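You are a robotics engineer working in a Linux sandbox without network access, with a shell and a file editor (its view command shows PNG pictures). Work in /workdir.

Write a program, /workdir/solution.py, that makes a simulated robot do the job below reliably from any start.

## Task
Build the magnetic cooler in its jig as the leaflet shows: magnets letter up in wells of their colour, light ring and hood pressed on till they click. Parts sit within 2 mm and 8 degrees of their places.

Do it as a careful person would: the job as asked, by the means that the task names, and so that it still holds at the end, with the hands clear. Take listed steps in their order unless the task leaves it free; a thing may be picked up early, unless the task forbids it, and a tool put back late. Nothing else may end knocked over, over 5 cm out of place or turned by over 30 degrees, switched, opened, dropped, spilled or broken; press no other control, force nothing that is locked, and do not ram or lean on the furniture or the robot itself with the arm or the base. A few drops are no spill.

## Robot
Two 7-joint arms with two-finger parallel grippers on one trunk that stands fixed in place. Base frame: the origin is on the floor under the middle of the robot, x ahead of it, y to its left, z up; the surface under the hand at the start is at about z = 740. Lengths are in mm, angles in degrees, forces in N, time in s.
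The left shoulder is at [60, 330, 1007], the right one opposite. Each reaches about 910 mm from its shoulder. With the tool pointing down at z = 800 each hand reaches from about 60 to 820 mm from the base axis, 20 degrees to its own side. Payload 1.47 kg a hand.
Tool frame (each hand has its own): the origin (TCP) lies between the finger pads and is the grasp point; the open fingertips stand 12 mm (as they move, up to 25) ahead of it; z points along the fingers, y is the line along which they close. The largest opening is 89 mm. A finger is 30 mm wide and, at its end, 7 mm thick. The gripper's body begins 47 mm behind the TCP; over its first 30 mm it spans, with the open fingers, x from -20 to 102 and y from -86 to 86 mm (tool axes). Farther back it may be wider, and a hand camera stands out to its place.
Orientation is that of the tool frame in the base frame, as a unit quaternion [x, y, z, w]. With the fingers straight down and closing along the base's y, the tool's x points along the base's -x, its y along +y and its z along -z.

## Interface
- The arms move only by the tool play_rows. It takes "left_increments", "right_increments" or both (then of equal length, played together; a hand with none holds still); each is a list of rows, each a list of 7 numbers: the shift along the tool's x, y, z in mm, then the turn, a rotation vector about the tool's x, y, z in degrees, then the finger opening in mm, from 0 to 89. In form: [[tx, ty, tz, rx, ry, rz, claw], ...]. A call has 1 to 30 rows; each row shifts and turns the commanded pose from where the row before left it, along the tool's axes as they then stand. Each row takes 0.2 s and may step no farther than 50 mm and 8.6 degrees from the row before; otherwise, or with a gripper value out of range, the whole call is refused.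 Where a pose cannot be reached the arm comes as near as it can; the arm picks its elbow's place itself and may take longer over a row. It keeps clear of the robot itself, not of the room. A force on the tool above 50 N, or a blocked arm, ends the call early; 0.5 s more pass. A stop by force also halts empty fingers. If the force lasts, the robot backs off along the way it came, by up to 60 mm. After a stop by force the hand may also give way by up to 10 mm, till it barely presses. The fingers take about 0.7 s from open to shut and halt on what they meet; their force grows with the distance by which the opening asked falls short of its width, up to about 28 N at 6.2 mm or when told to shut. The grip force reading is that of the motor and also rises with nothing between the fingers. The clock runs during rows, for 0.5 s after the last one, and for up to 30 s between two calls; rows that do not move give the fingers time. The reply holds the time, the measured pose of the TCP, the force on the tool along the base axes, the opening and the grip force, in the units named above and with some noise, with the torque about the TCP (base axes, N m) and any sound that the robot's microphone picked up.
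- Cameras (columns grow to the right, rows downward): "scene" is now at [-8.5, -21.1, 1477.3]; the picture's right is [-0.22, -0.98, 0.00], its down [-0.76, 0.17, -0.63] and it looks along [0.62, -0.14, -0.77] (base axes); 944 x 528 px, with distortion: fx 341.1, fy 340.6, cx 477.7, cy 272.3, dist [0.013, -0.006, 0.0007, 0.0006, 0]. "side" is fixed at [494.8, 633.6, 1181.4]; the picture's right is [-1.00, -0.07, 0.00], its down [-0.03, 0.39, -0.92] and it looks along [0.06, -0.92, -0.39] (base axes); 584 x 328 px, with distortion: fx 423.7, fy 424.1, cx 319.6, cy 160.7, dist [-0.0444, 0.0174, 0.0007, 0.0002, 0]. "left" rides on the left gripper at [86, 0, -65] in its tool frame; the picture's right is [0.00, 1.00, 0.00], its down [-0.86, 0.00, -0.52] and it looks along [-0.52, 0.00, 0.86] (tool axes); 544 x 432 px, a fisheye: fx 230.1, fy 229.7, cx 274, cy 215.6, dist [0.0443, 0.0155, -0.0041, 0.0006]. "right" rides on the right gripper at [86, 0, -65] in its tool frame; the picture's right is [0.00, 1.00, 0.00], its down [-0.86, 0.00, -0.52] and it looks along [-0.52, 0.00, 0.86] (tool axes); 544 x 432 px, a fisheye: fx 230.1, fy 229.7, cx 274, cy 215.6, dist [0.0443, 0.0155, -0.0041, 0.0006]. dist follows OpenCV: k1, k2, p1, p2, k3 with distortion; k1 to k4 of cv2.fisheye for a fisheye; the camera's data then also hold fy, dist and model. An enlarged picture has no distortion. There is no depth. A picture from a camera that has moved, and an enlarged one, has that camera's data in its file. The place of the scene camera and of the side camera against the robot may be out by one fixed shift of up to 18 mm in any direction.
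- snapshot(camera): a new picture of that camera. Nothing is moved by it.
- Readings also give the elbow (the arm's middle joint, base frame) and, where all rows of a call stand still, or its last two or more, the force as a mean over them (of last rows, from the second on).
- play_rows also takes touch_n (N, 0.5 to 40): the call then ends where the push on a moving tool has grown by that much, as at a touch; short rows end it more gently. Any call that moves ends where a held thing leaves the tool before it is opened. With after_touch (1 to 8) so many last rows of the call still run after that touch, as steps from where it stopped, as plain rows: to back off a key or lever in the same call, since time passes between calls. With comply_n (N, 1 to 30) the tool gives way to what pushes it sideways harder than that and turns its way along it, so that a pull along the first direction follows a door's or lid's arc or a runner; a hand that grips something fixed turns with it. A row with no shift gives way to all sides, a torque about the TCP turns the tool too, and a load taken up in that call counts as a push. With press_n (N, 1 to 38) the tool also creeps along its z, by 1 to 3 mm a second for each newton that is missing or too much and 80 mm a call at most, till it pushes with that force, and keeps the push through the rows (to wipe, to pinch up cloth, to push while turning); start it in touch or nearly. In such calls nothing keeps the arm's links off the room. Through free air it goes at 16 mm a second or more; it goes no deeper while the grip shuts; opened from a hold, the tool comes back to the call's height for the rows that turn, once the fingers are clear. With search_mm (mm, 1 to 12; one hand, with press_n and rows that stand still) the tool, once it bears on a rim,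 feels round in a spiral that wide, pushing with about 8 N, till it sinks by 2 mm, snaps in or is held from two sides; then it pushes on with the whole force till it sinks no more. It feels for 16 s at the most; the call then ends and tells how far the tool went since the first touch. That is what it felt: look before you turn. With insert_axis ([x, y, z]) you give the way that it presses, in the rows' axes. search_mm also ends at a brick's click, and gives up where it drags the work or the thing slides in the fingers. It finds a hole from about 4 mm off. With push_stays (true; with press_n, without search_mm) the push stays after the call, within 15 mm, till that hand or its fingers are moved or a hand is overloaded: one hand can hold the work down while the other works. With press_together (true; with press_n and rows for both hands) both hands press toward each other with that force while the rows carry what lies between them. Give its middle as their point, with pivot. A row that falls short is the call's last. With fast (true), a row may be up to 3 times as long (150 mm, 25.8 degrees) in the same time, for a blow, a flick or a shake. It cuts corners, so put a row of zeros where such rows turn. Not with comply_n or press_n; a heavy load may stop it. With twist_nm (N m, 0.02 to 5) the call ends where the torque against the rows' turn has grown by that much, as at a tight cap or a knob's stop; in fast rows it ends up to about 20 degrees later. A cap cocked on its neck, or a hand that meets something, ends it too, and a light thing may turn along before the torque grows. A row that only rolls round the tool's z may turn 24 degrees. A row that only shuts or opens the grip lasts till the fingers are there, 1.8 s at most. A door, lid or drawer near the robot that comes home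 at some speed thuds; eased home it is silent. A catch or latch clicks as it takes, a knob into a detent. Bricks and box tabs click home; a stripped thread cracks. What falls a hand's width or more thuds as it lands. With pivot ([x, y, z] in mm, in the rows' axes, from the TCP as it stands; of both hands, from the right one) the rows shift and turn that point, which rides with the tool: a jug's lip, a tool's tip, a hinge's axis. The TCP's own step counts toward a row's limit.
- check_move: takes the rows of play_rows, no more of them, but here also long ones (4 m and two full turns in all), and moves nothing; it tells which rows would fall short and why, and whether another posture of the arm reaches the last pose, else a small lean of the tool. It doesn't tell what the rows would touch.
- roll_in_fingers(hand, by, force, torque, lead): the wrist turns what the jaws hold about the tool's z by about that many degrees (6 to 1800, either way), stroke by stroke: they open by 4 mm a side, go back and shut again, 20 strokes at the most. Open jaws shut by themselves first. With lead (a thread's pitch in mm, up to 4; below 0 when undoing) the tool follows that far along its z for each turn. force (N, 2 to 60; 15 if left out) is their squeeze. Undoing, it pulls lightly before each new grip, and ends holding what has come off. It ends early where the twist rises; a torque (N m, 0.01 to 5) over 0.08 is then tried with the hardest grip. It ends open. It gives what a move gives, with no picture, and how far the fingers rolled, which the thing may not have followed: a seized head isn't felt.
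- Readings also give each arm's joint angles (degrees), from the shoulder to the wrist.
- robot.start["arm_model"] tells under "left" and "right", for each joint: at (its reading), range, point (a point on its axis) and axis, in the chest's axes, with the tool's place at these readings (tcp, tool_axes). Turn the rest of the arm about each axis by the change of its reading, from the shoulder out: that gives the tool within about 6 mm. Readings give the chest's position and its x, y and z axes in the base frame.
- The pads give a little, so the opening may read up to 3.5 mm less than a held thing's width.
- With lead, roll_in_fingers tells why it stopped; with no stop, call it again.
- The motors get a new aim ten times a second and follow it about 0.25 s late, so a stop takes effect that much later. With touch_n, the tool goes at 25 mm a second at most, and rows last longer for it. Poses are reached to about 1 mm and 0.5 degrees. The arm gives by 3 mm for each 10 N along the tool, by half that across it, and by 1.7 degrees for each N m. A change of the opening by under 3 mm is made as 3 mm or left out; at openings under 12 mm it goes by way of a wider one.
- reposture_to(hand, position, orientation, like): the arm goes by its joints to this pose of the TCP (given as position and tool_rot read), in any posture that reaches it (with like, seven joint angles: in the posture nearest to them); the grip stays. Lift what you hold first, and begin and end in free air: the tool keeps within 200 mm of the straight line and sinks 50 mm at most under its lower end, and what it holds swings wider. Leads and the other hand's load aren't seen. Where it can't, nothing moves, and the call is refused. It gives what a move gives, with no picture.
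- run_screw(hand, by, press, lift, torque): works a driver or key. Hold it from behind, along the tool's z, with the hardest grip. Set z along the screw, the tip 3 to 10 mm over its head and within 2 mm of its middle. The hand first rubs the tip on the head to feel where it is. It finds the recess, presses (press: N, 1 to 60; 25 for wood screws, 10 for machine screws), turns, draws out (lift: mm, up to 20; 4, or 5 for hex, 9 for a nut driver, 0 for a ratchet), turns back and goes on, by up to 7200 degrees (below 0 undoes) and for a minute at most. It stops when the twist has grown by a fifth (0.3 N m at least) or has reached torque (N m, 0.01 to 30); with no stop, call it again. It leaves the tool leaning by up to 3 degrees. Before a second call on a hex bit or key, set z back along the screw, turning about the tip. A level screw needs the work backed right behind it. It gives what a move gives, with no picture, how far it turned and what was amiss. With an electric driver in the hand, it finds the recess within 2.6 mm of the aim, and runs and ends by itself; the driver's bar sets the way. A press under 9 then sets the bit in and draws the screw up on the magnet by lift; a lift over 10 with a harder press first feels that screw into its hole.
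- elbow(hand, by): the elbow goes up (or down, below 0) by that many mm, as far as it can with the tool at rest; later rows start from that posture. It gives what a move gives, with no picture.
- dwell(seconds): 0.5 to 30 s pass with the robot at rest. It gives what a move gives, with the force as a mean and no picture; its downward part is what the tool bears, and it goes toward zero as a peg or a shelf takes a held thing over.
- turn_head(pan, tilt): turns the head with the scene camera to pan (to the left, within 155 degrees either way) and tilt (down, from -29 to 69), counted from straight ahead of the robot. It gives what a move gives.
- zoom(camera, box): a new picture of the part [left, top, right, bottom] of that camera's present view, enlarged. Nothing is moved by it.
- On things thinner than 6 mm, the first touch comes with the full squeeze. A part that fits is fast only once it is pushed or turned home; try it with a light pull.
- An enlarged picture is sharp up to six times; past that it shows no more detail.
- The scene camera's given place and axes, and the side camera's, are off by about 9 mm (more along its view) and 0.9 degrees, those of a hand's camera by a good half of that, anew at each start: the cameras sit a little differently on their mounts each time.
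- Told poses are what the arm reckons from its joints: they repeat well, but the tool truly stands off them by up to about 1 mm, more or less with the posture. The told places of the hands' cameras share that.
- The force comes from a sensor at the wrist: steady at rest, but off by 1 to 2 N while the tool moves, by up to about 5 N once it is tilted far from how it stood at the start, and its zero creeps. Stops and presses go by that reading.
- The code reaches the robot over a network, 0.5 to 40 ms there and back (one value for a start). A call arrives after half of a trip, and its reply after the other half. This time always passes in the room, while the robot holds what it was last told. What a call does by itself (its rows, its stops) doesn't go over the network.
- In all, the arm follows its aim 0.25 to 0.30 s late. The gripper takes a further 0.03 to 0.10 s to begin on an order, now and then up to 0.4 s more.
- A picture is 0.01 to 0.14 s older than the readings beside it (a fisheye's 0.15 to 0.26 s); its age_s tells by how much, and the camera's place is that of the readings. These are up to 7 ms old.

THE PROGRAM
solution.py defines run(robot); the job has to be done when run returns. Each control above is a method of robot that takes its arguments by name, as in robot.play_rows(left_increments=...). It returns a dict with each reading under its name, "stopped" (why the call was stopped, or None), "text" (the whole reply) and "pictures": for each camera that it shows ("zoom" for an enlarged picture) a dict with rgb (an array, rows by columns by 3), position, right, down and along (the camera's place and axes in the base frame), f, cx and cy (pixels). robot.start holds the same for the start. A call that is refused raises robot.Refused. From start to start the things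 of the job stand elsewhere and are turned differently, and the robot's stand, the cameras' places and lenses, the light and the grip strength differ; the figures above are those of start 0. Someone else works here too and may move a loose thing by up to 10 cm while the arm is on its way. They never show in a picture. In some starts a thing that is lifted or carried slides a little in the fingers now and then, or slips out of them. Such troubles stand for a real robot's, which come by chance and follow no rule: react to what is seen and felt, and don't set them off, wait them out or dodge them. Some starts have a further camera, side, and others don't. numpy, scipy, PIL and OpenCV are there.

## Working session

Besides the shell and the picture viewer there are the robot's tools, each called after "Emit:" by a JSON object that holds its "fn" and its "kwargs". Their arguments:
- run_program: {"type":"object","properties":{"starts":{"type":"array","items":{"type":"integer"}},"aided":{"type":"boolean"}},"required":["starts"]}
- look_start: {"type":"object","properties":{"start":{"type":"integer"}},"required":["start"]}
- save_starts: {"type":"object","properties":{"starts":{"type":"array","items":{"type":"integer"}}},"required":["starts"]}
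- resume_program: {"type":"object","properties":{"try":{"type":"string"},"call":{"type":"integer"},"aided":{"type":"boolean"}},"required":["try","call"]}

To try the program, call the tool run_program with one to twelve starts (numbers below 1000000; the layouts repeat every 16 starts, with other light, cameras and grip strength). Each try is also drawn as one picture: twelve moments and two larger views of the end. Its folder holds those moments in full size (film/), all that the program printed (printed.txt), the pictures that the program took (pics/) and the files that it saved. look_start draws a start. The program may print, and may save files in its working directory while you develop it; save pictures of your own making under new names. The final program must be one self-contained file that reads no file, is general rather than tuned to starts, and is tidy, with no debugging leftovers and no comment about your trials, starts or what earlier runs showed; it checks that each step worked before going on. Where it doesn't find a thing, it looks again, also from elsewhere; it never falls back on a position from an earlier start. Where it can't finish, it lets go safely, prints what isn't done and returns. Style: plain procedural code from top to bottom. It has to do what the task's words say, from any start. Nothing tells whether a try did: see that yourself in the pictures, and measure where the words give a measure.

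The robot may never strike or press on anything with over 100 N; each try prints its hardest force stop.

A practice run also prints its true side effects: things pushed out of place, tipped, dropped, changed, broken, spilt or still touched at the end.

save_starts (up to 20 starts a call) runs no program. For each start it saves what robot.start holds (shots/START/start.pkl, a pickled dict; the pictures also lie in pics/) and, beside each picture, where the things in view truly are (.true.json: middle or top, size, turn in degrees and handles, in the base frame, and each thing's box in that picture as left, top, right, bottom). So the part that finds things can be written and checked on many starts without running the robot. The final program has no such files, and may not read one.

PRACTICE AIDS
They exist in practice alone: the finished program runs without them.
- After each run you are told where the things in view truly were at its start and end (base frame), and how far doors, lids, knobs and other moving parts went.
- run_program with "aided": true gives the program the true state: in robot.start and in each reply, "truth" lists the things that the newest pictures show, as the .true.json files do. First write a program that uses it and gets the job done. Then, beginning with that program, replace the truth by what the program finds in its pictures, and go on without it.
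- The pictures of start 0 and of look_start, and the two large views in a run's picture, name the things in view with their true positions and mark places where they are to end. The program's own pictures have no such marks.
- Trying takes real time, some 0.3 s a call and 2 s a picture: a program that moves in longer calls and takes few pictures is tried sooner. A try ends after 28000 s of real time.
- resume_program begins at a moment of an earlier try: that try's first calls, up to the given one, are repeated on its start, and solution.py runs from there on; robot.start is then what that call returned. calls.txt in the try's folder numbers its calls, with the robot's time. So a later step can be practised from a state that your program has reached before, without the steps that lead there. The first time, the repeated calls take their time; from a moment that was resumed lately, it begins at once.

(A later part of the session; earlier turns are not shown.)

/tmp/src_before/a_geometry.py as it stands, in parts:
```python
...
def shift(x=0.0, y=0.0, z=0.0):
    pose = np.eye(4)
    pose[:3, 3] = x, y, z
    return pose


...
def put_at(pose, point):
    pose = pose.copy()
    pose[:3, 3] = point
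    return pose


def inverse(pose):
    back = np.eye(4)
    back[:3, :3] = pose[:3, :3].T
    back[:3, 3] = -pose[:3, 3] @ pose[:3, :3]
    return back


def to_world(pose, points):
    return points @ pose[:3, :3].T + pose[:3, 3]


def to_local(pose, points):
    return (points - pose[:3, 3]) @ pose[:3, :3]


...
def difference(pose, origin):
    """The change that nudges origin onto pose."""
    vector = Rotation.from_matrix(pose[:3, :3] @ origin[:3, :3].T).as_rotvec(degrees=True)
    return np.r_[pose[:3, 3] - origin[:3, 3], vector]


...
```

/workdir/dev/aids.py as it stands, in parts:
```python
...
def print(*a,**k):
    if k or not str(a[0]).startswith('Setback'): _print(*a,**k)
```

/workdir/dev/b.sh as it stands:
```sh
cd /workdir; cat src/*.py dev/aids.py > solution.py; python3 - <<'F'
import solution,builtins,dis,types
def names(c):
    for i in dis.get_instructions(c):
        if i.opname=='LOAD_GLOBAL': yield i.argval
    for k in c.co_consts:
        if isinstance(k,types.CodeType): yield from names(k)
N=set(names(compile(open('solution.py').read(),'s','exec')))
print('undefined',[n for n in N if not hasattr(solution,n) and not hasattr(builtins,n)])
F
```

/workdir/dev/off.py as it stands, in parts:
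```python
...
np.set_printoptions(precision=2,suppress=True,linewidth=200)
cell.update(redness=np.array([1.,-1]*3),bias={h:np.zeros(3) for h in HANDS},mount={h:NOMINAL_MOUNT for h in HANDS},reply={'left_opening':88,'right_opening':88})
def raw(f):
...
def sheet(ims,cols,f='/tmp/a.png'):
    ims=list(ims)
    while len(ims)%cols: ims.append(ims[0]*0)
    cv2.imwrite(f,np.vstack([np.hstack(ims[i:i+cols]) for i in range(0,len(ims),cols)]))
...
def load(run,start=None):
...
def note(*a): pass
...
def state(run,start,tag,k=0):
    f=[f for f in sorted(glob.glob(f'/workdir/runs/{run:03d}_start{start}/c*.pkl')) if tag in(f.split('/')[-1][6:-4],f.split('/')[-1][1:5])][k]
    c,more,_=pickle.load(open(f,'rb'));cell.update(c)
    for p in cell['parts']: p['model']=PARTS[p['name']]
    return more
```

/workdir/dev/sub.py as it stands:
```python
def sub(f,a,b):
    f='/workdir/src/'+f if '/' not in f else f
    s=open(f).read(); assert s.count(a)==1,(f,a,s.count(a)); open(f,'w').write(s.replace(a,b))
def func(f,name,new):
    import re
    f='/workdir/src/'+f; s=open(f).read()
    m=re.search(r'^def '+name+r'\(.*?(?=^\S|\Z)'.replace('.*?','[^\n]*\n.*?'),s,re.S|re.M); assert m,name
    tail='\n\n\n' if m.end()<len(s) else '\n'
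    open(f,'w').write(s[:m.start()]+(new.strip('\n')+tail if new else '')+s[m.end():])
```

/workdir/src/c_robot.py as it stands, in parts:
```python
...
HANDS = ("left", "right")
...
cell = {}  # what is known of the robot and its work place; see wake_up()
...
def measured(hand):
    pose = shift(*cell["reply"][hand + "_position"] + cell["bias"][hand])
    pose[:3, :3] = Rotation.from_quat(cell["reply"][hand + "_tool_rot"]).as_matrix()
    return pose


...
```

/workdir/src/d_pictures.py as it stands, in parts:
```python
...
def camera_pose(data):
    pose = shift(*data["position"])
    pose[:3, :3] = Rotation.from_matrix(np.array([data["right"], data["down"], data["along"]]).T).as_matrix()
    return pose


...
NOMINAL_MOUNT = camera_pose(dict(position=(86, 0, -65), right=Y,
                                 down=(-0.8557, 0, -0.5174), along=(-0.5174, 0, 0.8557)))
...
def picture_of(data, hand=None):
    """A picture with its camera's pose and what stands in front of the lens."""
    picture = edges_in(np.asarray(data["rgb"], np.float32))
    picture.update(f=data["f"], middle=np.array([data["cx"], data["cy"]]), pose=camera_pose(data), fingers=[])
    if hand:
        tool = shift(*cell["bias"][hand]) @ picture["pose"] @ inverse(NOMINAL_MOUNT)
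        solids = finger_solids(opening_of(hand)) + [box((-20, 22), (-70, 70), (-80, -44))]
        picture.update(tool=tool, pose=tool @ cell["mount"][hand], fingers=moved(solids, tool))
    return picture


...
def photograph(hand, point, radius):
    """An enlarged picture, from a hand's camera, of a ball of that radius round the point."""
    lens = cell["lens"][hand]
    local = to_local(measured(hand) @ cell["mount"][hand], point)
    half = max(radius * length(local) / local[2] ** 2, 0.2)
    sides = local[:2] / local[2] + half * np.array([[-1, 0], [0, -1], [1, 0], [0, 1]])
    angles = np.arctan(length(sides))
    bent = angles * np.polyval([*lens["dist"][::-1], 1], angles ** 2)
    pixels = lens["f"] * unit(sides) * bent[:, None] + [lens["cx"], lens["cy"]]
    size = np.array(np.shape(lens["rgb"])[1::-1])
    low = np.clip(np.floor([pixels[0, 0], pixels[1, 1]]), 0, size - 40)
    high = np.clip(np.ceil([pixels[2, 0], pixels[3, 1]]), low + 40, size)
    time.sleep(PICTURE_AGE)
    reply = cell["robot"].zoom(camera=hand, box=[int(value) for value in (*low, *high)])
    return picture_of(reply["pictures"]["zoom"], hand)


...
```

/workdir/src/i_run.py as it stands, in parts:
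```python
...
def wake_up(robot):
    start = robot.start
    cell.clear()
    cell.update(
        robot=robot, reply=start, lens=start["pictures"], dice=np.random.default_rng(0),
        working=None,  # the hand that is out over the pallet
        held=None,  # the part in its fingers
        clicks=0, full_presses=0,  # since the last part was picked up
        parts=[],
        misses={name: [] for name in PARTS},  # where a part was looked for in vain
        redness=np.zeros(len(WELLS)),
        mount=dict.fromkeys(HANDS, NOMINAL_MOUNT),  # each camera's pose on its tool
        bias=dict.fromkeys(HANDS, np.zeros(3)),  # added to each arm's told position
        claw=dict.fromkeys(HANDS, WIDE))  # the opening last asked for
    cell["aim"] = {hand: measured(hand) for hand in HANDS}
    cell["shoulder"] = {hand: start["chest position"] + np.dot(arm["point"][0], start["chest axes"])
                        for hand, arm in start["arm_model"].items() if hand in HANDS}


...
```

```bash
cd /workdir/dev && cat > x7.py <<'E'
exec(open('off.py').read())
for n in (2001,1123,0):
    s=pickle.load(open(f'/workdir/shots/{n}/start.pkl','rb'));cell['reply']=s
    for h in HANDS: print(n,h,difference(inverse(NOMINAL_MOUNT)@inverse(measured(h))@camera_pose(s['pictures'][h]),np.eye(4)),{k:v for k,v in s['pictures'][h].items() if k in('f','cx','cy','fy')})
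sheet([cv2.imread(f'/workdir/shots/{n}/pics/000_{h}.png') for h in HANDS[::-1] for n in (2001,1123,0)],3)
E
python3 x7.py; grep -h 'mount' ../runs/0{36,39,41,44}*/log.txt | awk 'NR%7==0' | sed 's/.*mount//; s/\[/ /' | awk '{printf "%s %s %s %s | ", substr($1,1,1),$2,$3,$4}'
```

```text
2001 left [ 0.1  -0.52  0.27  0.06  0.06 -0.13] {'f': 230.1, 'cx': 274.0, 'cy': 215.6, 'fy': 229.7}
2001 right [ 0.54  0.48  5.2   0.1   0.03 -0.02] {'f': 230.1, 'cx': 274.0, 'cy': 215.6, 'fy': 229.7}
1123 left [ 0.1  -0.69  0.75 -0.   -0.03  0.03] {'f': 230.1, 'cx': 274.0, 'cy': 215.6, 'fy': 229.7}
1123 right [ 0.76  0.33  8.19 -0.02 -0.11  0.05] {'f': 230.1, 'cx': 274.0, 'cy': 215.6, 'fy': 229.7}
0 left [ 0.13 -0.65  0.31  0.01 -0.05  0.03] {'f': 230.1, 'cx': 274.0, 'cy': 215.6, 'fy': 229.7}
0 right [ 0.57  0.15  0.33  0.   -0.05  0.07] {'f': 230.1, 'cx': 274.0, 'cy': 215.6, 'fy': 229.7}
r -2.76 -0.53 3.82 | l -3.22 -0.77 -9.12 | r -0.33 -3.81 7.78 | l 1.33 -1.65 1.13 | r -0.89 3.94 -6.81 | l 3.11 1. -3.94 | r -1.09 -0.73 3.33 | l 0.84 -5.85 -6.88 | r -0.69 4.86 -4.76 | l -1.47 1.62 -7.87 | r -2.37 0.08 0.98 | l 1.77 -2.53 -3.23 | r -0.18 -1.71 6.77 | l 3.46 4.75 6.33 | r -6.02 -2.47 1.35 | l -5.59 -4.63 -0.4 | r 0.77 -2.39 -4.35 | l -4.03 1.04 -1.06 | r -1.11 2.12 3.34 | l 1.21 -1.73 6.09 | r 1.91 -3.59 1.61 | l 4.96 2.4 -0.45 | r 1.86 -5.42 3.53 | l 0.14 -0.08 -1.01 | r -5.56 1.24 -6.71 | l 4.34 -1.52 -6.24 | r 2.16 6.33 -2.77 | l -1.67 -1.61 3.53 | r 0.65 -4.88 2.12 | l -3.57 -4.36 -1.94 | r -0.76 -1.23 2.75 | l 1.07 -3.68 3.31 | r 4.29 -5.2 11.94 | l -0.12 5.32 -0.15 | r -3.7 -2.72 -3.56 | l -2.35 3.33 -4.65 | r 2.45 -3.61 7.53 | l 2.21 2.67 -1.7 | r -0.99 -4.51 -3.65 | l 1.34 3.43 -4.51 | r -0.01 4.62 -2.05 | l -2.78 1.32 -6.17 | r 3.42 -0.06 -7.3 | l 3.7 1.05 -6.37 | r -1.11 1.31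 8.52 | l -0.52 2.4 9.57 | r 2.46 0.14 -8.08 | l -1.09 -2.91 -6.55 | r -3.13 -1.19 -0.31 | l 5.06 -2.83 0.91 | r -5.22 0.13 -20.47 | l -0.52 -6.09 -7.13 | r -3.3 -3.65 -10.3 | l -3.11 4.24 0.11 | r -0.93 -1.44 9.57 | l -2.25 -0.68 -2.49 | r 4.27 0.35 14.09 | l 0.27 5.2 -1.34 | r -0.13 -0.27 -1.11 | l 1.95 -3.84 -2.56 | r 0.64 1.29 2.82 | l -3.87 1.02 -3.83 | r -2.49 3.53 5.52 | l -0.93 -3.23 6.03 | r -1.35 2.39 -4.87 | l -1.28 -3.24 6.08 | r 1.75 2.5 -2.5 | l -4.17 -1.25 4.34 | r 4.24 -0.32 1.11 | l -2.61 -4.95 7.76 | r -2.23 -3.57 -1.69 | l -3.15 4.09 -9.08 | r -0.34 1.66 -7.68 | l 4.87 -3.21 10.61 | r -4.13 -0.69 -17.4 | l 3.57 2.2 1.42 | r -2.39 -4.14 7.64 | l -1.36 -1.32 -1.15 | r -3.33 -1.62 7.26 | l -1.68 2.57 6.91 | r -10.09 0.22 -0.24 | l -1.96 -2.25 1.46 | r -2.14 3.24 7.1 | l 0.75 0.11 -2.85 | r -1.02 -3.12 3.52 | l 2.92 -4.98 -3.09 | r 2.51 -2.55 4.92 | l -7.49 4.3 -9.71 | r -0.66 -2.78 6.42 | l -1.07 1.54 6.5 | r -1.69 -2.68 1.1 | l 2.84 -4.23 -2.69 | r -1.83 1.91 1.44 | l -1.24 3.17 -4.14 | r -0.45 0.71 8.11 | l -0.24 1.09 -0.85 | 
```

View /tmp/a.png

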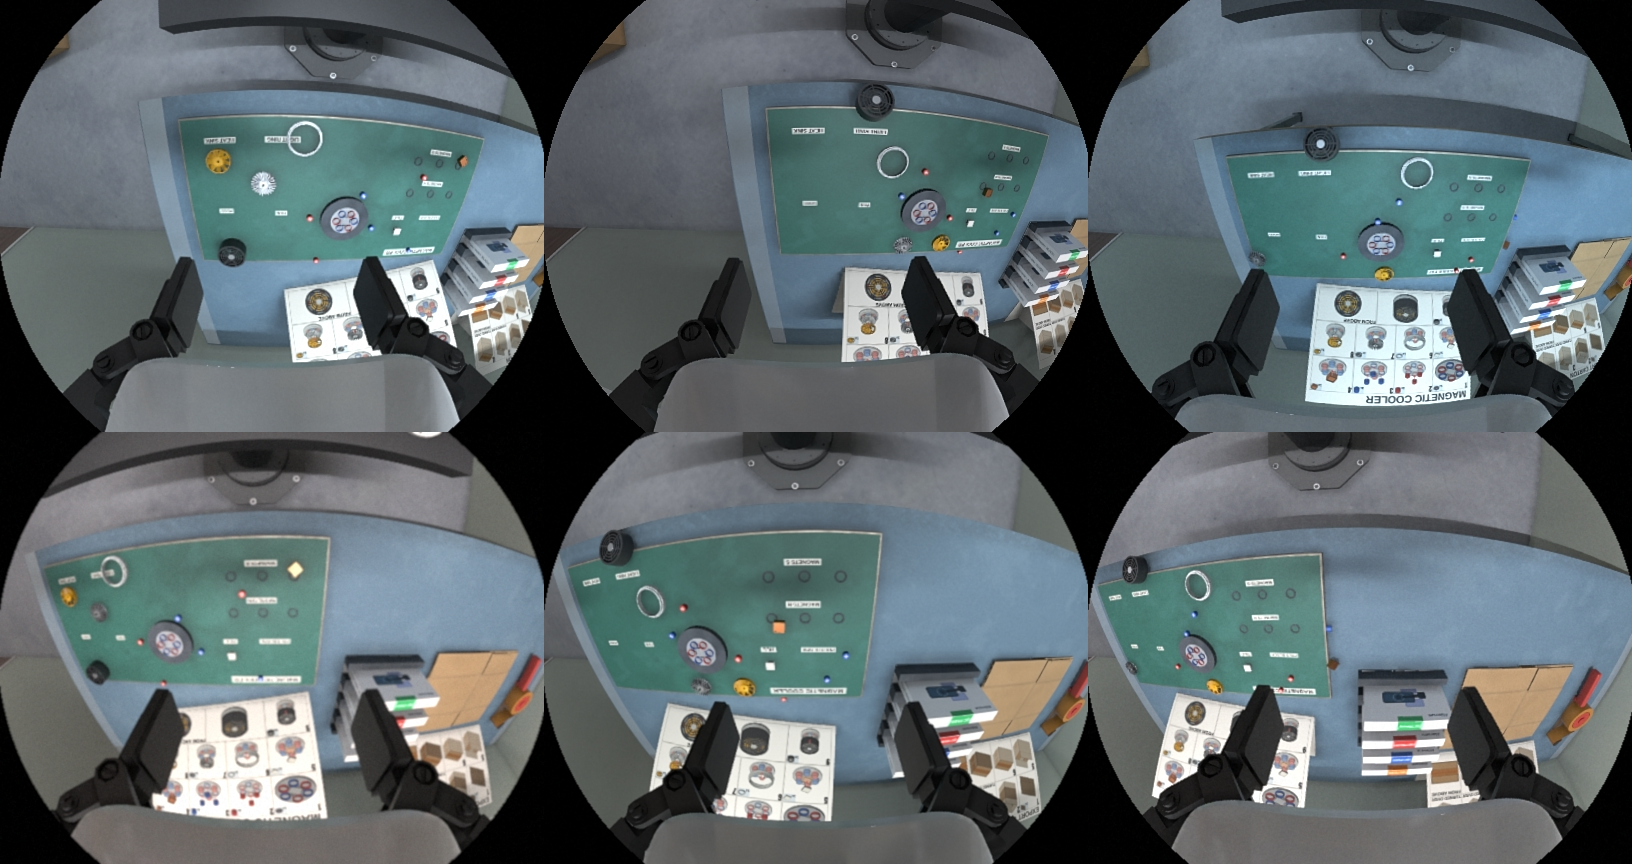

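```bash
cd /workdir/dev && cat > e_tmp.py <<'E'
from sub import *
sub('d_pictures.py','''        tool = shift(*cell["bias"][hand]) @ picture["pose"] @ inverse(NOMINAL_MOUNT)
''','''        tcp = to_world(picture["pose"], cell["tcp"][hand]) + cell["bias"][hand]
        tool = put_at(picture["pose"] @ inverse(NOMINAL_MOUNT), tcp)
''')
sub('i_run.py','''    cell["aim"] = {hand: measured(hand) for hand in HANDS}
''','''    cell["aim"] = {hand: measured(hand) for hand in HANDS}
    # Each TCP as seen from the told place of its camera.
    cell["tcp"] = {hand: to_local(camera_pose(start["pictures"][hand]), measured(hand)[:3, 3]) for hand in HANDS}
''')
sub('/workdir/dev/off.py',"cell.update(redness=","cell.update(tcp=dict.fromkeys(HANDS,inverse(NOMINAL_MOUNT)[:3,3]),redness=")
sub('/workdir/dev/off.py',"cell.update(c)","cell['tcp']=dict.fromkeys(HANDS,inverse(NOMINAL_MOUNT)[:3,3]);cell.update(c)")
E
PYTHONPATH=. python3 e_tmp.py; bash b.sh; cat > x7.py <<'E'
exec(open('off.py').read())
R=[]
for f in sorted(glob.glob('/workdir/shots/*/start.pkl')):
    s=pickle.load(open(f,'rb'));cell['reply']=s
    R.append([np.r_[to_local(camera_pose(s['pictures'][h]),measured(h)[:3,3]),difference(inverse(NOMINAL_MOUNT)@inverse(measured(h))@camera_pose(s['pictures'][h]),np.eye(4))[3:],s['pictures'][h]['f'],s['pictures']['scene']['f'],s['chest position']] for h in HANDS])
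R=np.array(R);print(np.median(R,0),R.min(0),R.max(0),inverse(NOMINAL_MOUNT)[:3,3],sep='\n')
E
python3 x7.py
```

```text
undefined []
[[  -0.02   40.42   99.77    0.04    0.      0.02  230.1   381.7     0.      0.   1007.  ]
 [  -0.61   39.85   99.89    0.03   -0.01    0.01  230.1   381.7     0.      0.   1007.  ]]
[[  -0.49   39.93   98.93   -0.15   -0.1    -0.14  230.1   332.5    -0.3    -0.3  1006.8 ]
 [  -0.98   39.38   91.95   -0.17   -0.11   -0.13  230.1   332.5    -0.3    -0.3  1006.8 ]]
[[   0.41   40.98  100.11    0.19    0.11    0.17  230.1   452.7     0.2     0.2  1007.2 ]
 [  -0.26   40.22  100.19    0.19    0.15    0.17  230.1   452.7     0.2     0.2  1007.2 ]]
[  0.    39.96 100.12]
```

```bash
cd /workdir/dev && cat > e_tmp.py <<'E'
from sub import *
sub('d_pictures.py','''    return picture_of(reply["pictures"]["zoom"], hand)
''','''    note('free tcp', hand, *np.round(to_local(camera_pose(reply["pictures"]["zoom"]), np.array(reply.get(hand + '_position', cell['reply'][hand + '_position']))) - cell['tcp'][hand], 2), hand + '_position' in reply)  #dev
    return picture_of(reply["pictures"]["zoom"], hand)
''')
E
PYTHONPATH=. python3 e_tmp.py; bash b.sh
```

```text
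undefined []
```

Emit:
{"fn": "run_program", "kwargs": {"starts": [2001,1123,3106,3108,3110,3111,3112,3113,3116,3119,3124,3131]}}

```text
start 2001: the program ran to its end; ended at 1158 s after 797 calls; force stops 0; side effects: none; picture: runs/046_start2001/film.png
truly, at the start (base frame, mm): disc magnet middle [522.0, -202.0, 757.0], turned -94.0 degrees; disc magnet middle [547.0, -65.0, 757.0], turned 125.0 degrees; disc magnet middle [636.0, -177.0, 757.0], turned 68.0 degrees; disc magnet middle [470.0, -100.0, 757.0], turned -57.0 degrees; disc magnet middle [426.0, 29.0, 757.0], turned -80.0 degrees; disc magnet middle [616.0, 56.0, 757.0], turned -129.0 degrees; copper block middle [381.0, 121.0, 759.0], turned 132.0 degrees; cooling tile middle [555.0, 0.0, 762.0], turned -90.0 degrees; heat sink middle [448.0, -292.0, 762.0], turned -35.0 degrees; ring fan middle [404.0, -371.0, 756.0], turned -126.0 degrees; light ring middle [365.0, -222.0, 758.0], turned -103.0 degrees; grille hood middle [606.0, -363.0, 766.0], turned -102.0 degrees; cooler pallet middle [485.0, -130.0, 752.0], turned -90.0 degrees; cooler shell middle [525.0, -130.0, 764.0], turned -90.0 degrees; green-sealed box middle [598.0, 335.0, 807.0], turned -90.0 degrees
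truly, at the end (base frame, mm): disc magnet middle [510.0, -120.0, 769.0], turned -79.0 degrees; disc magnet middle [526.0, -111.0, 769.0], turned 96.0 degrees; disc magnet middle [526.0, -148.0, 769.0], turned 22.0 degrees; disc magnet middle [510.0, -139.0, 769.0], turned -12.0 degrees; disc magnet middle [542.0, -120.0, 769.0], turned -125.0 degrees; disc magnet middle [542.0, -139.0, 769.0], turned 96.0 degrees; copper block middle [526.0, -129.0, 770.0], turned 90.0 degrees; cooling tile middle [526.0, -130.0, 776.0], turned -90.0 degrees; heat sink middle [526.0, -130.0, 786.0], turned -180.0 degrees; ring fan middle [526.0, -130.0, 793.0], turned -94.0 degrees; light ring middle [526.0, -129.0, 770.0], turned -117.0 degrees; grille hood middle [526.0, -129.0, 786.0], turned -89.0 degrees; green-sealed box middle [598.0, 335.0, 807.0], turned -90.0 degrees; red-sealed box middle [656.0, 333.0, 807.0], turned -90.0 degrees; export carton right bottom flap middle [600.0, 555.0, 744.0], turned to -0.0 degrees (shut 90.0, open 0.0); export carton back bottom flap middle [596.0, 585.0, 751.0], turned to 0.0 degrees (shut 90.0, open 0.0)
truly, parts that move: export carton right bottom flap turns from 90 (shut) to 0 (open) degrees: -0 at the start, -0 to -0 on the way, -0 at the end; export carton back bottom flap turns from 90 (shut) to 0 (open) degrees: 0 at the start, 0 to 0 on the way, 0 at the end
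The cooler is built.

start 1123: the program ran to its end; ended at 940 s after 633 calls; force stops 0; side effects: none; picture: runs/046_start1123/film.png
truly, at the start (base frame, mm): disc magnet middle [488.0, -145.0, 757.0], turned 117.0 degrees; disc magnet middle [584.0, 136.0, 757.0], turned 36.0 degrees; disc magnet middle [702.0, 15.0, 745.0], turned -68.0 degrees; disc magnet middle [541.0, -186.0, 757.0], turned 133.0 degrees; disc magnet middle [592.0, -60.0, 757.0], turned 49.0 degrees; disc magnet middle [639.0, 104.0, 757.0], turned 50.0 degrees; copper block middle [526.0, 22.0, 759.0], turned 84.0 degrees; cooling tile middle [605.0, 0.0, 762.0], turned -90.0 degrees; heat sink middle [665.0, -159.0, 762.0], turned 13.0 degrees; ring fan middle [663.0, -61.0, 756.0], turned -23.0 degrees; light ring middle [472.0, -214.0, 758.0], turned -5.0 degrees; grille hood middle [367.0, -258.0, 764.0], turned 75.0 degrees; cooler shell middle [575.0, -130.0, 764.0], turned -90.0 degrees; cooler pallet middle [535.0, -130.0, 752.0], turned -90.0 degrees; green-sealed box middle [648.0, 335.0, 807.0], turned -90.0 degrees; red-sealed box middle [706.0, 333.0, 807.0], turned -90.0 degrees
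truly, at the end (base frame, mm): disc magnet middle [593.0, -120.0, 769.0], turned 118.0 degrees; disc magnet middle [592.0, -139.0, 769.0], turned -174.0 degrees; disc magnet middle [576.0, -149.0, 769.0], turned -7.0 degrees; disc magnet middle [559.0, -139.0, 769.0], turned 73.0 degrees; disc magnet middle [559.0, -120.0, 769.0], turned 50.0 degrees; disc magnet middle [576.0, -111.0, 769.0], turned 65.0 degrees; copper block middle [576.0, -130.0, 770.0], turned 0.0 degrees; cooling tile middle [576.0, -130.0, 776.0], turned -90.0 degrees; heat sink middle [576.0, -130.0, 786.0], turned 0.0 degrees; ring fan middle [576.0, -130.0, 793.0], turned -18.0 degrees; light ring middle [576.0, -130.0, 770.0], turned -5.0 degrees; grille hood middle [576.0, -130.0, 786.0], turned 30.0 degrees; green-sealed box middle [648.0, 335.0, 807.0], turned -90.0 degrees; export carton right bottom flap middle [650.0, 555.0, 744.0], turned to -0.0 degrees (shut 90.0, open 0.0); red-sealed box middle [706.0, 333.0, 807.0], turned -90.0 degrees; export carton back bottom flap middle [646.0, 585.0, 751.0], turned to 0.0 degrees (shut 90.0, open 0.0)
truly, parts that move: export carton right bottom flap turns from 90 (shut) to 0 (open) degrees: -0 at the start, -0 to -0 on the way, -0 at the end; export carton back bottom flap turns from 90 (shut) to 0 (open) degrees: 0 at the start, 0 to 0 on the way, 0 at the end
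The cooler is built.

start 3106: the program ran to its end; ended at 979 s after 655 calls; force stops 0; side effects: none; picture: runs/046_start3106/film.png
truly, at the start (base frame, mm): disc magnet middle [546.0, 44.0, 757.0], turned 60.0 degrees; disc magnet middle [585.0, 215.0, 757.0], turned 63.0 degrees; disc magnet middle [385.0, -103.0, 757.0], turned 51.0 degrees; disc magnet middle [470.0, 169.0, 758.0], turned 92.0 degrees; disc magnet middle [367.0, -51.0, 757.0], turned -178.0 degrees; disc magnet middle [475.0, 267.0, 757.0], turned -163.0 degrees; copper block middle [551.0, 137.0, 758.0], turned -106.0 degrees; cooling tile middle [555.0, 100.0, 762.0], turned -90.0 degrees; heat sink middle [447.0, -300.0, 762.0], turned 178.0 degrees; ring fan middle [486.0, -169.0, 756.0], turned 48.0 degrees; light ring middle [357.0, -199.0, 758.0], turned -127.0 degrees; grille hood middle [548.0, -316.0, 766.0], turned 70.0 degrees; cooler shell middle [525.0, -30.0, 764.0], turned -90.0 degrees; cooler pallet middle [485.0, -30.0, 752.0], turned -90.0 degrees; green-sealed box middle [598.0, 435.0, 807.0], turned -90.0 degrees; red-sealed box middle [656.0, 433.0, 807.0], turned -90.0 degrees
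truly, at the end (base frame, mm): disc magnet middle [543.0, -20.0, 769.0], turned 60.0 degrees; disc magnet middle [510.0, -39.0, 769.0], turned -162.0 degrees; disc magnet middle [509.0, -20.0, 769.0], turned 80.0 degrees; disc magnet middle [526.0, -11.0, 769.0], turned 137.0 degrees; disc magnet middle [526.0, -48.0, 769.0], turned -148.0 degrees; disc magnet middle [543.0, -39.0, 769.0], turned 151.0 degrees; copper block middle [526.0, -30.0, 770.0], turned -90.0 degrees; cooling tile middle [526.0, -30.0, 776.0], turned -90.0 degrees; heat sink middle [526.0, -30.0, 786.0], turned 180.0 degrees; ring fan middle [526.0, -30.0, 793.0], turned 62.0 degrees; light ring middle [526.0, -30.0, 770.0], turned -98.0 degrees; grille hood middle [526.0, -30.0, 786.0], turned 89.0 degrees; green-sealed box middle [598.0, 435.0, 807.0], turned -90.0 degrees; red-sealed box middle [656.0, 433.0, 807.0], turned -90.0 degrees; blue-sealed box middle [714.0, 435.0, 807.0], turned -90.0 degrees; ribbed foam stand middle [685.0, 435.0, 757.0], turned -90.0 degrees
The cooler is built.

start 3108: the program ran to its end; ended at 1176 s after 760 calls; force stops 0; side effects: none; picture: runs/046_start3108/film.png
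truly, at the start (base frame, mm): disc magnet middle [541.0, 9.0, 757.0], turned 56.0 degrees; disc magnet middle [495.0, 248.0, 757.0], turned 95.0 degrees; disc magnet middle [763.0, -49.0, 757.0], turned 88.0 degrees; disc magnet middle [735.0, 195.0, 757.0], turned 157.0 degrees; disc magnet middle [674.0, 229.0, 757.0], turned 47.0 degrees; disc magnet middle [748.0, 241.0, 757.0], turned 44.0 degrees; copper block middle [667.0, 268.0, 758.0], turned -9.0 degrees; cooling tile middle [705.0, 100.0, 762.0], turned -90.0 degrees; heat sink middle [562.0, -133.0, 762.0], turned -44.0 degrees; ring fan middle [583.0, -207.0, 756.0], turned 78.0 degrees; light ring middle [518.0, 73.0, 758.0], turned 60.0 degrees; grille hood middle [725.0, -324.0, 766.0], turned -21.0 degrees; cooler pallet middle [635.0, -30.0, 752.0], turned -90.0 degrees; cooler shell middle [675.0, -30.0, 764.0], turned -90.0 degrees
truly, at the end (base frame, mm): disc magnet middle [692.0, -20.0, 769.0], turned -8.0 degrees; disc magnet middle [692.0, -39.0, 769.0], turned 12.0 degrees; disc magnet middle [675.0, -48.0, 769.0], turned 91.0 degrees; disc magnet middle [675.0, -11.0, 769.0], turned 173.0 degrees; disc magnet middle [658.0, -20.0, 769.0], turned 78.0 degrees; disc magnet middle [659.0, -39.0, 769.0], turned 45.0 degrees; copper block middle [675.0, -29.0, 770.0], turned 1.0 degrees; cooling tile middle [676.0, -29.0, 776.0], turned -89.0 degrees; heat sink middle [676.0, -29.0, 786.0], turned -89.0 degrees; ring fan middle [676.0, -29.0, 793.0], turned 95.0 degrees; light ring middle [675.0, -29.0, 770.0], turned 30.0 degrees; grille hood middle [675.0, -29.0, 786.0], turned -29.0 degrees; green-sealed box middle [748.0, 435.0, 807.0], turned -90.0 degrees; red-sealed box middle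 [806.0, 433.0, 807.0], turned -90.0 degrees; export carton right bottom flap middle [750.0, 655.0, 744.0], turned to -0.0 degrees (shut 90.0, open 0.0)
truly, parts that move: export carton right bottom flap turns from 90 (shut) to 0 (open) degrees: -0 at the start, -0 to -0 on the way, -0 at the end
The cooler is built.

start 3110: the program ran to its end; ended at 971 s after 685 calls; force stops 0; side effects: none; picture: runs/046_start3110/film.png
truly, at the start (base frame, mm): disc magnet middle [392.0, -5.0, 757.0], turned 124.0 degrees; disc magnet middle [364.0, 213.0, 757.0], turned 142.0 degrees; disc magnet middle [549.0, 174.0, 757.0], turned 71.0 degrees; disc magnet middle [420.0, 36.0, 757.0], turned -11.0 degrees; disc magnet middle [654.0, -58.0, 745.0], turned 22.0 degrees; disc magnet middle [331.0, 104.0, 757.0], turned -71.0 degrees; copper block middle [518.0, 57.0, 758.0], turned -141.0 degrees; cooling tile middle [555.0, 100.0, 762.0], turned -90.0 degrees; heat sink middle [464.0, -289.0, 762.0], turned -31.0 degrees; ring fan middle [379.0, -296.0, 756.0], turned 91.0 degrees; light ring middle [356.0, -111.0, 758.0], turned 121.0 degrees; grille hood middle [596.0, -272.0, 766.0], turned 99.0 degrees; cooler shell middle [525.0, -30.0, 764.0], turned -90.0 degrees; cooler pallet middle [485.0, -30.0, 752.0], turned -90.0 degrees
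truly, at the end (base frame, mm): disc magnet middle [542.0, -20.0, 769.0], turned 94.0 degrees; disc magnet middle [543.0, -39.0, 769.0], turned 36.0 degrees; disc magnet middle [526.0, -49.0, 769.0], turned 58.0 degrees; disc magnet middle [525.0, -11.0, 769.0], turned 58.0 degrees; disc magnet middle [509.0, -21.0, 769.0], turned -21.0 degrees; disc magnet middle [510.0, -40.0, 769.0], turned 80.0 degrees; copper block middle [526.0, -29.0, 770.0], turned -178.0 degrees; cooling tile middle [526.0, -30.0, 776.0], turned -89.0 degrees; heat sink middle [526.0, -30.0, 786.0], turned -89.0 degrees; ring fan middle [526.0, -30.0, 793.0], turned 123.0 degrees; light ring middle [526.0, -30.0, 770.0], turned 137.0 degrees; grille hood middle [526.0, -30.0, 786.0], turned 152.0 degrees; green-sealed box middle [598.0, 435.0, 807.0], turned -90.0 degrees; red-sealed box middle [656.0, 433.0, 807.0], turned -90.0 degrees; blue-sealed box middle [714.0, 435.0, 807.0], turned -90.0 degrees; ribbed foam stand middle [685.0, 435.0, 757.0], turned -90.0 degrees
The cooler is built.

start 3111: the program ran to its end; ended at 1094 s after 788 calls; force stops 0; side effects: none; picture: runs/046_start3111/film.png
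truly, at the start (base frame, mm): disc magnet middle [544.0, 236.0, 757.0], turned 37.0 degrees; disc magnet middle [342.0, 217.0, 757.0], turned 18.0 degrees; disc magnet middle [527.0, 122.0, 757.0], turned 81.0 degrees; disc magnet middle [638.0, -140.0, 757.0], turned -84.0 degrees; disc magnet middle [483.0, -117.0, 757.0], turned 6.0 degrees; copper block middle [425.0, 203.0, 758.0], turned -13.0 degrees; cooling tile middle [555.0, 150.0, 762.0], turned -90.0 degrees; heat sink middle [472.0, -187.0, 762.0], turned -133.0 degrees; ring fan middle [415.0, 44.0, 756.0], turned 1.0 degrees; light ring middle [371.0, -142.0, 758.0], turned 124.0 degrees; grille hood middle [389.0, -263.0, 766.0], turned 103.0 degrees; cooler shell middle [525.0, 20.0, 764.0], turned -90.0 degrees; cooler pallet middle [485.0, 20.0, 752.0], turned -90.0 degrees; green-sealed box middle [598.0, 485.0, 807.0], turned -90.0 degrees
truly, at the end (base frame, mm): disc magnet middle [509.0, 29.0, 769.0], turned 26.0 degrees; disc magnet middle [509.0, 10.0, 769.0], turned 64.0 degrees; disc magnet middle [526.0, 1.0, 769.0], turned 66.0 degrees; disc magnet middle [542.0, 29.0, 769.0], turned -70.0 degrees; disc magnet middle [526.0, 39.0, 769.0], turned 65.0 degrees; copper block middle [526.0, 20.0, 770.0], turned -90.0 degrees; cooling tile middle [526.0, 20.0, 776.0], turned 0.0 degrees; heat sink middle [526.0, 20.0, 786.0], turned 179.0 degrees; ring fan middle [526.0, 21.0, 793.0], turned -15.0 degrees; light ring middle [526.0, 20.0, 770.0], turned 154.0 degrees; grille hood middle [526.0, 20.0, 786.0], turned 149.0 degrees; green-sealed box middle [598.0, 485.0, 807.0], turned -90.0 degrees; red-sealed box middle [656.0, 483.0, 807.0], turned -90.0 degrees; blue-sealed box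 middle [714.0, 485.0, 807.0], turned -90.0 degrees; ribbed foam stand middle [685.0, 485.0, 757.0], turned -90.0 degrees; orange-sealed box middle [772.0, 483.0, 807.0], turned -90.0 degrees
The cooler is built.

start 3112: the program ran to its end; ended at 940 s after 663 calls; force stops 0; side effects: none; picture: runs/046_start3112/film.png
truly, at the start (base frame, mm): disc magnet middle [403.0, 74.0, 757.0], turned -79.0 degrees; disc magnet middle [588.0, 85.0, 757.0], turned -147.0 degrees; disc magnet middle [649.0, -96.0, 757.0], turned -54.0 degrees; disc magnet middle [663.0, 24.0, 757.0], turned 128.0 degrees; disc magnet middle [652.0, -259.0, 757.0], turned -130.0 degrees; disc magnet middle [587.0, -187.0, 757.0], turned -51.0 degrees; copper block middle [486.0, -174.0, 758.0], turned -45.0 degrees; cooling tile middle [605.0, 0.0, 762.0], turned -90.0 degrees; heat sink middle [364.0, -119.0, 758.0], turned 18.0 degrees; ring fan middle [676.0, -417.0, 756.0], turned -43.0 degrees; light ring middle [470.0, 61.0, 759.0], turned 93.0 degrees; grille hood middle [566.0, -354.0, 766.0], turned -29.0 degrees; green-sealed box middle [648.0, 335.0, 807.0], turned -90.0 degrees; cooler pallet middle [535.0, -130.0, 752.0], turned -90.0 degrees; cooler shell middle [575.0, -130.0, 764.0], turned -90.0 degrees; red-sealed box middle [706.0, 333.0, 807.0], turned -90.0 degrees
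truly, at the end (base frame, mm): disc magnet middle [559.0, -120.0, 769.0], turned -124.0 degrees; disc magnet middle [592.0, -139.0, 769.0], turned 79.0 degrees; disc magnet middle [592.0, -120.0, 769.0], turned -53.0 degrees; disc magnet middle [576.0, -110.0, 769.0], turned -8.0 degrees; disc magnet middle [576.0, -148.0, 769.0], turned -130.0 degrees; disc magnet middle [559.0, -139.0, 769.0], turned -126.0 degrees; copper block middle [576.0, -129.0, 770.0], turned -90.0 degrees; cooling tile middle [576.0, -129.0, 776.0], turned -90.0 degrees; heat sink middle [576.0, -129.0, 786.0], turned -90.0 degrees; ring fan middle [576.0, -129.0, 793.0], turned -14.0 degrees; light ring middle [576.0, -129.0, 770.0], turned 78.0 degrees; grille hood middle [576.0, -129.0, 786.0], turned -29.0 degrees; green-sealed box middle [648.0, 335.0, 807.0], turned -90.0 degrees; export carton right bottom flap middle [650.0, 555.0, 744.0], turned to -0.0 degrees (shut 90.0, open 0.0); red-sealed box middle [706.0, 333.0, 807.0], turned -90.0 degrees; export carton back bottom flap middle [646.0, 585.0, 751.0], turned to 0.0 degrees (shut 90.0, open 0.0)
truly, parts that move: export carton right bottom flap turns from 90 (shut) to 0 (open) degrees: -0 at the start, -0 to -0 on the way, -0 at the end; export carton back bottom flap turns from 90 (shut) to 0 (open) degrees: 0 at the start, 0 to 0 on the way, 0 at the end
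The cooler is built.

start 3113: the program ran to its end; ended at 1142 s after 779 calls; force stops 0; side effects: none; picture: runs/046_start3113/film.png
truly, at the start (base frame, mm): disc magnet middle [568.0, 317.0, 757.0], turned 142.0 degrees; disc magnet middle [467.0, 7.0, 745.0], turned 10.0 degrees; disc magnet middle [682.0, 301.0, 757.0], turned -16.0 degrees; disc magnet middle [467.0, 143.0, 746.0], turned -90.0 degrees; disc magnet middle [777.0, 44.0, 757.0], turned 111.0 degrees; disc magnet middle [536.0, -145.0, 757.0], turned -27.0 degrees; copper block middle [603.0, 158.0, 759.0], turned 128.0 degrees; cooling tile middle [705.0, 150.0, 762.0], turned -90.0 degrees; heat sink middle [537.0, -303.0, 757.0], turned 37.0 degrees; ring fan middle [586.0, -23.0, 756.0], turned 119.0 degrees; light ring middle [558.0, 93.0, 758.0], turned -99.0 degrees; grille hood middle [710.0, -169.0, 766.0], turned 66.0 degrees; cooler pallet middle [635.0, 20.0, 752.0], turned -90.0 degrees; cooler shell middle [675.0, 20.0, 764.0], turned -90.0 degrees; green-sealed box middle [748.0, 485.0, 807.0], turned -90.0 degrees; red-sealed box middle [806.0, 483.0, 807.0], turned -90.0 degrees
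truly, at the end (base frame, mm): disc magnet middle [659.0, 29.0, 769.0], turned 113.0 degrees; disc magnet middle [659.0, 10.0, 769.0], turned 40.0 degrees; disc magnet middle [676.0, 1.0, 769.0], turned -45.0 degrees; disc magnet middle [692.0, 10.0, 769.0], turned -120.0 degrees; disc magnet middle [692.0, 29.0, 769.0], turned -141.0 degrees; disc magnet middle [676.0, 39.0, 769.0], turned -146.0 degrees; copper block middle [676.0, 20.0, 770.0], turned 90.0 degrees; cooling tile middle [676.0, 20.0, 776.0], turned -90.0 degrees; heat sink middle [676.0, 20.0, 786.0], turned 0.0 degrees; ring fan middle [676.0, 19.0, 793.0], turned 134.0 degrees; light ring middle [676.0, 20.0, 770.0], turned -99.0 degrees; grille hood middle [676.0, 20.0, 786.0], turned 89.0 degrees; green-sealed box middle [748.0, 485.0, 807.0], turned -90.0 degrees; red-sealed box middle [806.0, 483.0, 807.0], turned -90.0 degrees
The cooler is built.

start 3116: the program ran to its end; ended at 966 s after 670 calls; force stops 0; side effects: none; picture: runs/046_start3116/film.png
truly, at the start (base frame, mm): disc magnet middle [736.0, 68.0, 757.0], turned -32.0 degrees; disc magnet middle [430.0, 64.0, 757.0], turned 120.0 degrees; disc magnet middle [598.0, 10.0, 757.0], turned -94.0 degrees; disc magnet middle [574.0, -163.0, 757.0], turned -149.0 degrees; disc magnet middle [676.0, 149.0, 757.0], turned -45.0 degrees; disc magnet middle [466.0, 41.0, 757.0], turned 71.0 degrees; copper block middle [605.0, 77.0, 758.0], turned -174.0 degrees; cooling tile middle [655.0, 0.0, 762.0], turned -90.0 degrees; heat sink middle [505.0, -186.0, 762.0], turned 154.0 degrees; ring fan middle [728.0, -146.0, 756.0], turned 9.0 degrees; light ring middle [663.0, -324.0, 758.0], turned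 94.0 degrees; grille hood middle [724.0, -53.0, 766.0], turned -179.0 degrees; cooler pallet middle [585.0, -130.0, 752.0], turned -90.0 degrees; cooler shell middle [625.0, -130.0, 764.0], turned -90.0 degrees; green-sealed box middle [698.0, 335.0, 807.0], turned -90.0 degrees
truly, at the end (base frame, mm): disc magnet middle [609.0, -120.0, 769.0], turned -2.0 degrees; disc magnet middle [642.0, -139.0, 769.0], turned -15.0 degrees; disc magnet middle [643.0, -120.0, 769.0], turned -109.0 degrees; disc magnet middle [610.0, -139.0, 769.0], turned -164.0 degrees; disc magnet middle [626.0, -148.0, 769.0], turned -67.0 degrees; disc magnet middle [626.0, -110.0, 769.0], turned -79.0 degrees; copper block middle [626.0, -129.0, 770.0], turned 90.0 degrees; cooling tile middle [626.0, -129.0, 776.0], turned -90.0 degrees; heat sink middle [626.0, -128.0, 786.0], turned 90.0 degrees; ring fan middle [626.0, -128.0, 793.0], turned 7.0 degrees; light ring middle [626.0, -129.0, 770.0], turned 109.0 degrees; grille hood middle [626.0, -129.0, 786.0], turned 149.0 degrees; green-sealed box middle [698.0, 335.0, 807.0], turned -90.0 degrees; export carton right bottom flap middle [700.0, 555.0, 744.0], turned to -0.0 degrees (shut 90.0, open 0.0); export carton back bottom flap middle [696.0, 585.0, 751.0], turned to 0.0 degrees (shut 90.0, open 0.0); red-sealed box middle [756.0, 333.0, 807.0], turned -90.0 degrees
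truly, parts that move: export carton right bottom flap turns from 90 (shut) to 0 (open) degrees: -0 at the start, -0 to -0 on the way, -0 at the end; export carton back bottom flap turns from 90 (shut) to 0 (open) degrees: 0 at the start, 0 to 0 on the way, 0 at the end
The cooler is built.

start 3119: the program ran to its end; ended at 1281 s after 852 calls; force stops 0; side effects: none; picture: runs/046_start3119/film.png
truly, at the start (base frame, mm): disc magnet middle [409.0, -156.0, 757.0], turned -10.0 degrees; disc magnet middle [640.0, 105.0, 757.0], turned -60.0 degrees; disc magnet middle [589.0, 162.0, 757.0], turned 158.0 degrees; disc magnet middle [601.0, 108.0, 757.0], turned -177.0 degrees; disc magnet middle [430.0, -305.0, 757.0], turned -128.0 degrees; disc magnet middle [598.0, -46.0, 757.0], turned 0.0 degrees; copper block middle [706.0, -133.0, 750.0], turned 27.0 degrees; cooling tile middle [605.0, 0.0, 762.0], turned -90.0 degrees; heat sink middle [368.0, -221.0, 760.0], turned 16.0 degrees; ring fan middle [537.0, 15.0, 757.0], turned -170.0 degrees; light ring middle [431.0, -68.0, 758.0], turned 120.0 degrees; grille hood middle [465.0, -231.0, 766.0], turned 76.0 degrees; cooler pallet middle [535.0, -130.0, 752.0], turned -90.0 degrees; cooler shell middle [575.0, -130.0, 764.0], turned -90.0 degrees; green-sealed box middle [648.0, 335.0, 807.0], turned -90.0 degrees; red-sealed box middle [706.0, 333.0, 807.0], turned -90.0 degrees
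truly, at the end (base frame, mm): disc magnet middle [576.0, -149.0, 769.0], turned -19.0 degrees; disc magnet middle [592.0, -139.0, 769.0], turned 11.0 degrees; disc magnet middle [559.0, -121.0, 769.0], turned 124.0 degrees; disc magnet middle [575.0, -111.0, 769.0], turned 39.0 degrees; disc magnet middle [592.0, -120.0, 769.0], turned -126.0 degrees; disc magnet middle [560.0, -139.0, 769.0], turned -100.0 degrees; copper block middle [576.0, -130.0, 770.0], turned 1.0 degrees; cooling tile middle [575.0, -130.0, 776.0], turned -89.0 degrees; heat sink middle [575.0, -130.0, 786.0], turned -89.0 degrees; ring fan middle [575.0, -129.0, 793.0], turned 175.0 degrees; light ring middle [575.0, -130.0, 770.0], turned 76.0 degrees; grille hood middle [575.0, -130.0, 786.0], turned 91.0 degrees; green-sealed box middle [648.0, 335.0, 807.0], turned -90.0 degrees; export carton right bottom flap middle [650.0, 555.0, 744.0], turned to -0.0 degrees (shut 90.0, open 0.0); red-sealed box middle [706.0, 333.0, 807.0], turned -90.0 degrees; export carton back bottom flap middle [646.0, 585.0, 751.0], turned to 0.0 degrees (shut 90.0, open 0.0)
truly, parts that move: export carton right bottom flap turns from 90 (shut) to 0 (open) degrees: -0 at the start, -0 to -0 on the way, -0 at the end; export carton back bottom flap turns from 90 (shut) to 0 (open) degrees: 0 at the start, 0 to 0 on the way, 0 at the end
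The cooler is built.

start 3124: the program ran to its end; ended at 1140 s after 739 calls; force stops 0; side effects: none; picture: runs/046_start3124/film.png
truly, at the start (base frame, mm): disc magnet middle [541.0, 9.0, 757.0], turned 56.0 degrees; disc magnet middle [495.0, 248.0, 757.0], turned 95.0 degrees; disc magnet middle [763.0, -49.0, 757.0], turned 88.0 degrees; disc magnet middle [735.0, 195.0, 757.0], turned 157.0 degrees; disc magnet middle [674.0, 229.0, 757.0], turned 47.0 degrees; disc magnet middle [748.0, 241.0, 757.0], turned 44.0 degrees; copper block middle [667.0, 268.0, 758.0], turned -10.0 degrees; cooling tile middle [705.0, 100.0, 762.0], turned -90.0 degrees; heat sink middle [562.0, -133.0, 762.0], turned -45.0 degrees; ring fan middle [583.0, -207.0, 756.0], turned 78.0 degrees; light ring middle [518.0, 73.0, 758.0], turned 59.0 degrees; grille hood middle [725.0, -324.0, 766.0], turned -21.0 degrees; cooler pallet middle [635.0, -30.0, 752.0], turned -90.0 degrees; cooler shell middle [675.0, -30.0, 764.0], turned -90.0 degrees
truly, at the end (base frame, mm): disc magnet middle [676.0, -49.0, 769.0], turned -19.0 degrees; disc magnet middle [692.0, -39.0, 769.0], turned 12.0 degrees; disc magnet middle [659.0, -21.0, 769.0], turned 119.0 degrees; disc magnet middle [676.0, -11.0, 769.0], turned 172.0 degrees; disc magnet middle [693.0, -21.0, 769.0], turned 135.0 degrees; disc magnet middle [660.0, -39.0, 769.0], turned 43.0 degrees; copper block middle [676.0, -30.0, 770.0], turned 0.0 degrees; cooling tile middle [676.0, -30.0, 776.0], turned -90.0 degrees; heat sink middle [676.0, -30.0, 786.0], turned -90.0 degrees; ring fan middle [677.0, -30.0, 793.0], turned 93.0 degrees; light ring middle [676.0, -30.0, 770.0],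 turned 29.0 degrees; grille hood middle [676.0, -30.0, 786.0], turned -30.0 degrees; green-sealed box middle [748.0, 435.0, 807.0], turned -90.0 degrees; red-sealed box middle [806.0, 433.0, 807.0], turned -90.0 degrees; export carton right bottom flap middle [750.0, 655.0, 744.0], turned to -0.0 degrees (shut 90.0, open 0.0)
truly, parts that move: export carton right bottom flap turns from 90 (shut) to 0 (open) degrees: -0 at the start, -0 to -0 on the way, -0 at the end; export carton back bottom flap turns from 90 (shut) to 0 (open) degrees: 0 at the start, 0 to 0 on the way, 0 at the end
The cooler is built.

start 3131: the program ran to its end; ended at 1082 s after 761 calls; force stops 0; side effects: none; picture: runs/046_start3131/film.png
truly, at the start (base frame, mm): disc magnet middle [522.0, 210.0, 757.0], turned -104.0 degrees; disc magnet middle [710.0, 175.0, 757.0], turned 159.0 degrees; disc magnet middle [561.0, 251.0, 757.0], turned -105.0 degrees; disc magnet middle [567.0, -91.0, 757.0], turned -7.0 degrees; disc magnet middle [604.0, -78.0, 757.0], turned 2.0 degrees; disc magnet middle [462.0, 276.0, 757.0], turned -36.0 degrees; copper block middle [419.0, 123.0, 749.0], turned 90.0 degrees; cooling tile middle [655.0, 150.0, 762.0], turned -90.0 degrees; heat sink middle [726.0, -90.0, 762.0], turned 134.0 degrees; ring fan middle [441.0, 54.0, 756.0], turned 24.0 degrees; light ring middle [731.0, -177.0, 758.0], turned -4.0 degrees; grille hood middle [589.0, -173.0, 766.0], turned 38.0 degrees; cooler pallet middle [585.0, 20.0, 752.0], turned -90.0 degrees; cooler shell middle [625.0, 20.0, 764.0], turned -90.0 degrees
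truly, at the end (base frame, mm): disc magnet middle [609.0, 30.0, 769.0], turned -103.0 degrees; disc magnet middle [626.0, 40.0, 769.0], turned 174.0 degrees; disc magnet middle [626.0, 2.0, 769.0], turned 1.0 degrees; disc magnet middle [642.0, 11.0, 769.0], turned 12.0 degrees; disc magnet middle [642.0, 30.0, 769.0], turned 24.0 degrees; disc magnet middle [609.0, 11.0, 769.0], turned -5.0 degrees; copper block middle [626.0, 21.0, 770.0], turned -180.0 degrees; cooling tile middle [626.0, 20.0, 776.0], turned -90.0 degrees; heat sink middle [626.0, 20.0, 786.0], turned 90.0 degrees; ring fan middle [626.0, 20.0, 793.0], turned 8.0 degrees; light ring middle [626.0, 21.0, 770.0], turned 11.0 degrees; grille hood middle [626.0, 21.0, 786.0], turned 30.0 degrees; green-sealed box middle [698.0, 485.0, 807.0], turned -90.0 degrees; red-sealed box middle [756.0, 483.0, 807.0], turned -90.0 degrees; blue-sealed box middle [814.0, 485.0, 807.0], turned -90.0 degrees; ribbed foam stand middle [785.0, 485.0, 757.0], turned -90.0 degrees
The cooler is built.
```

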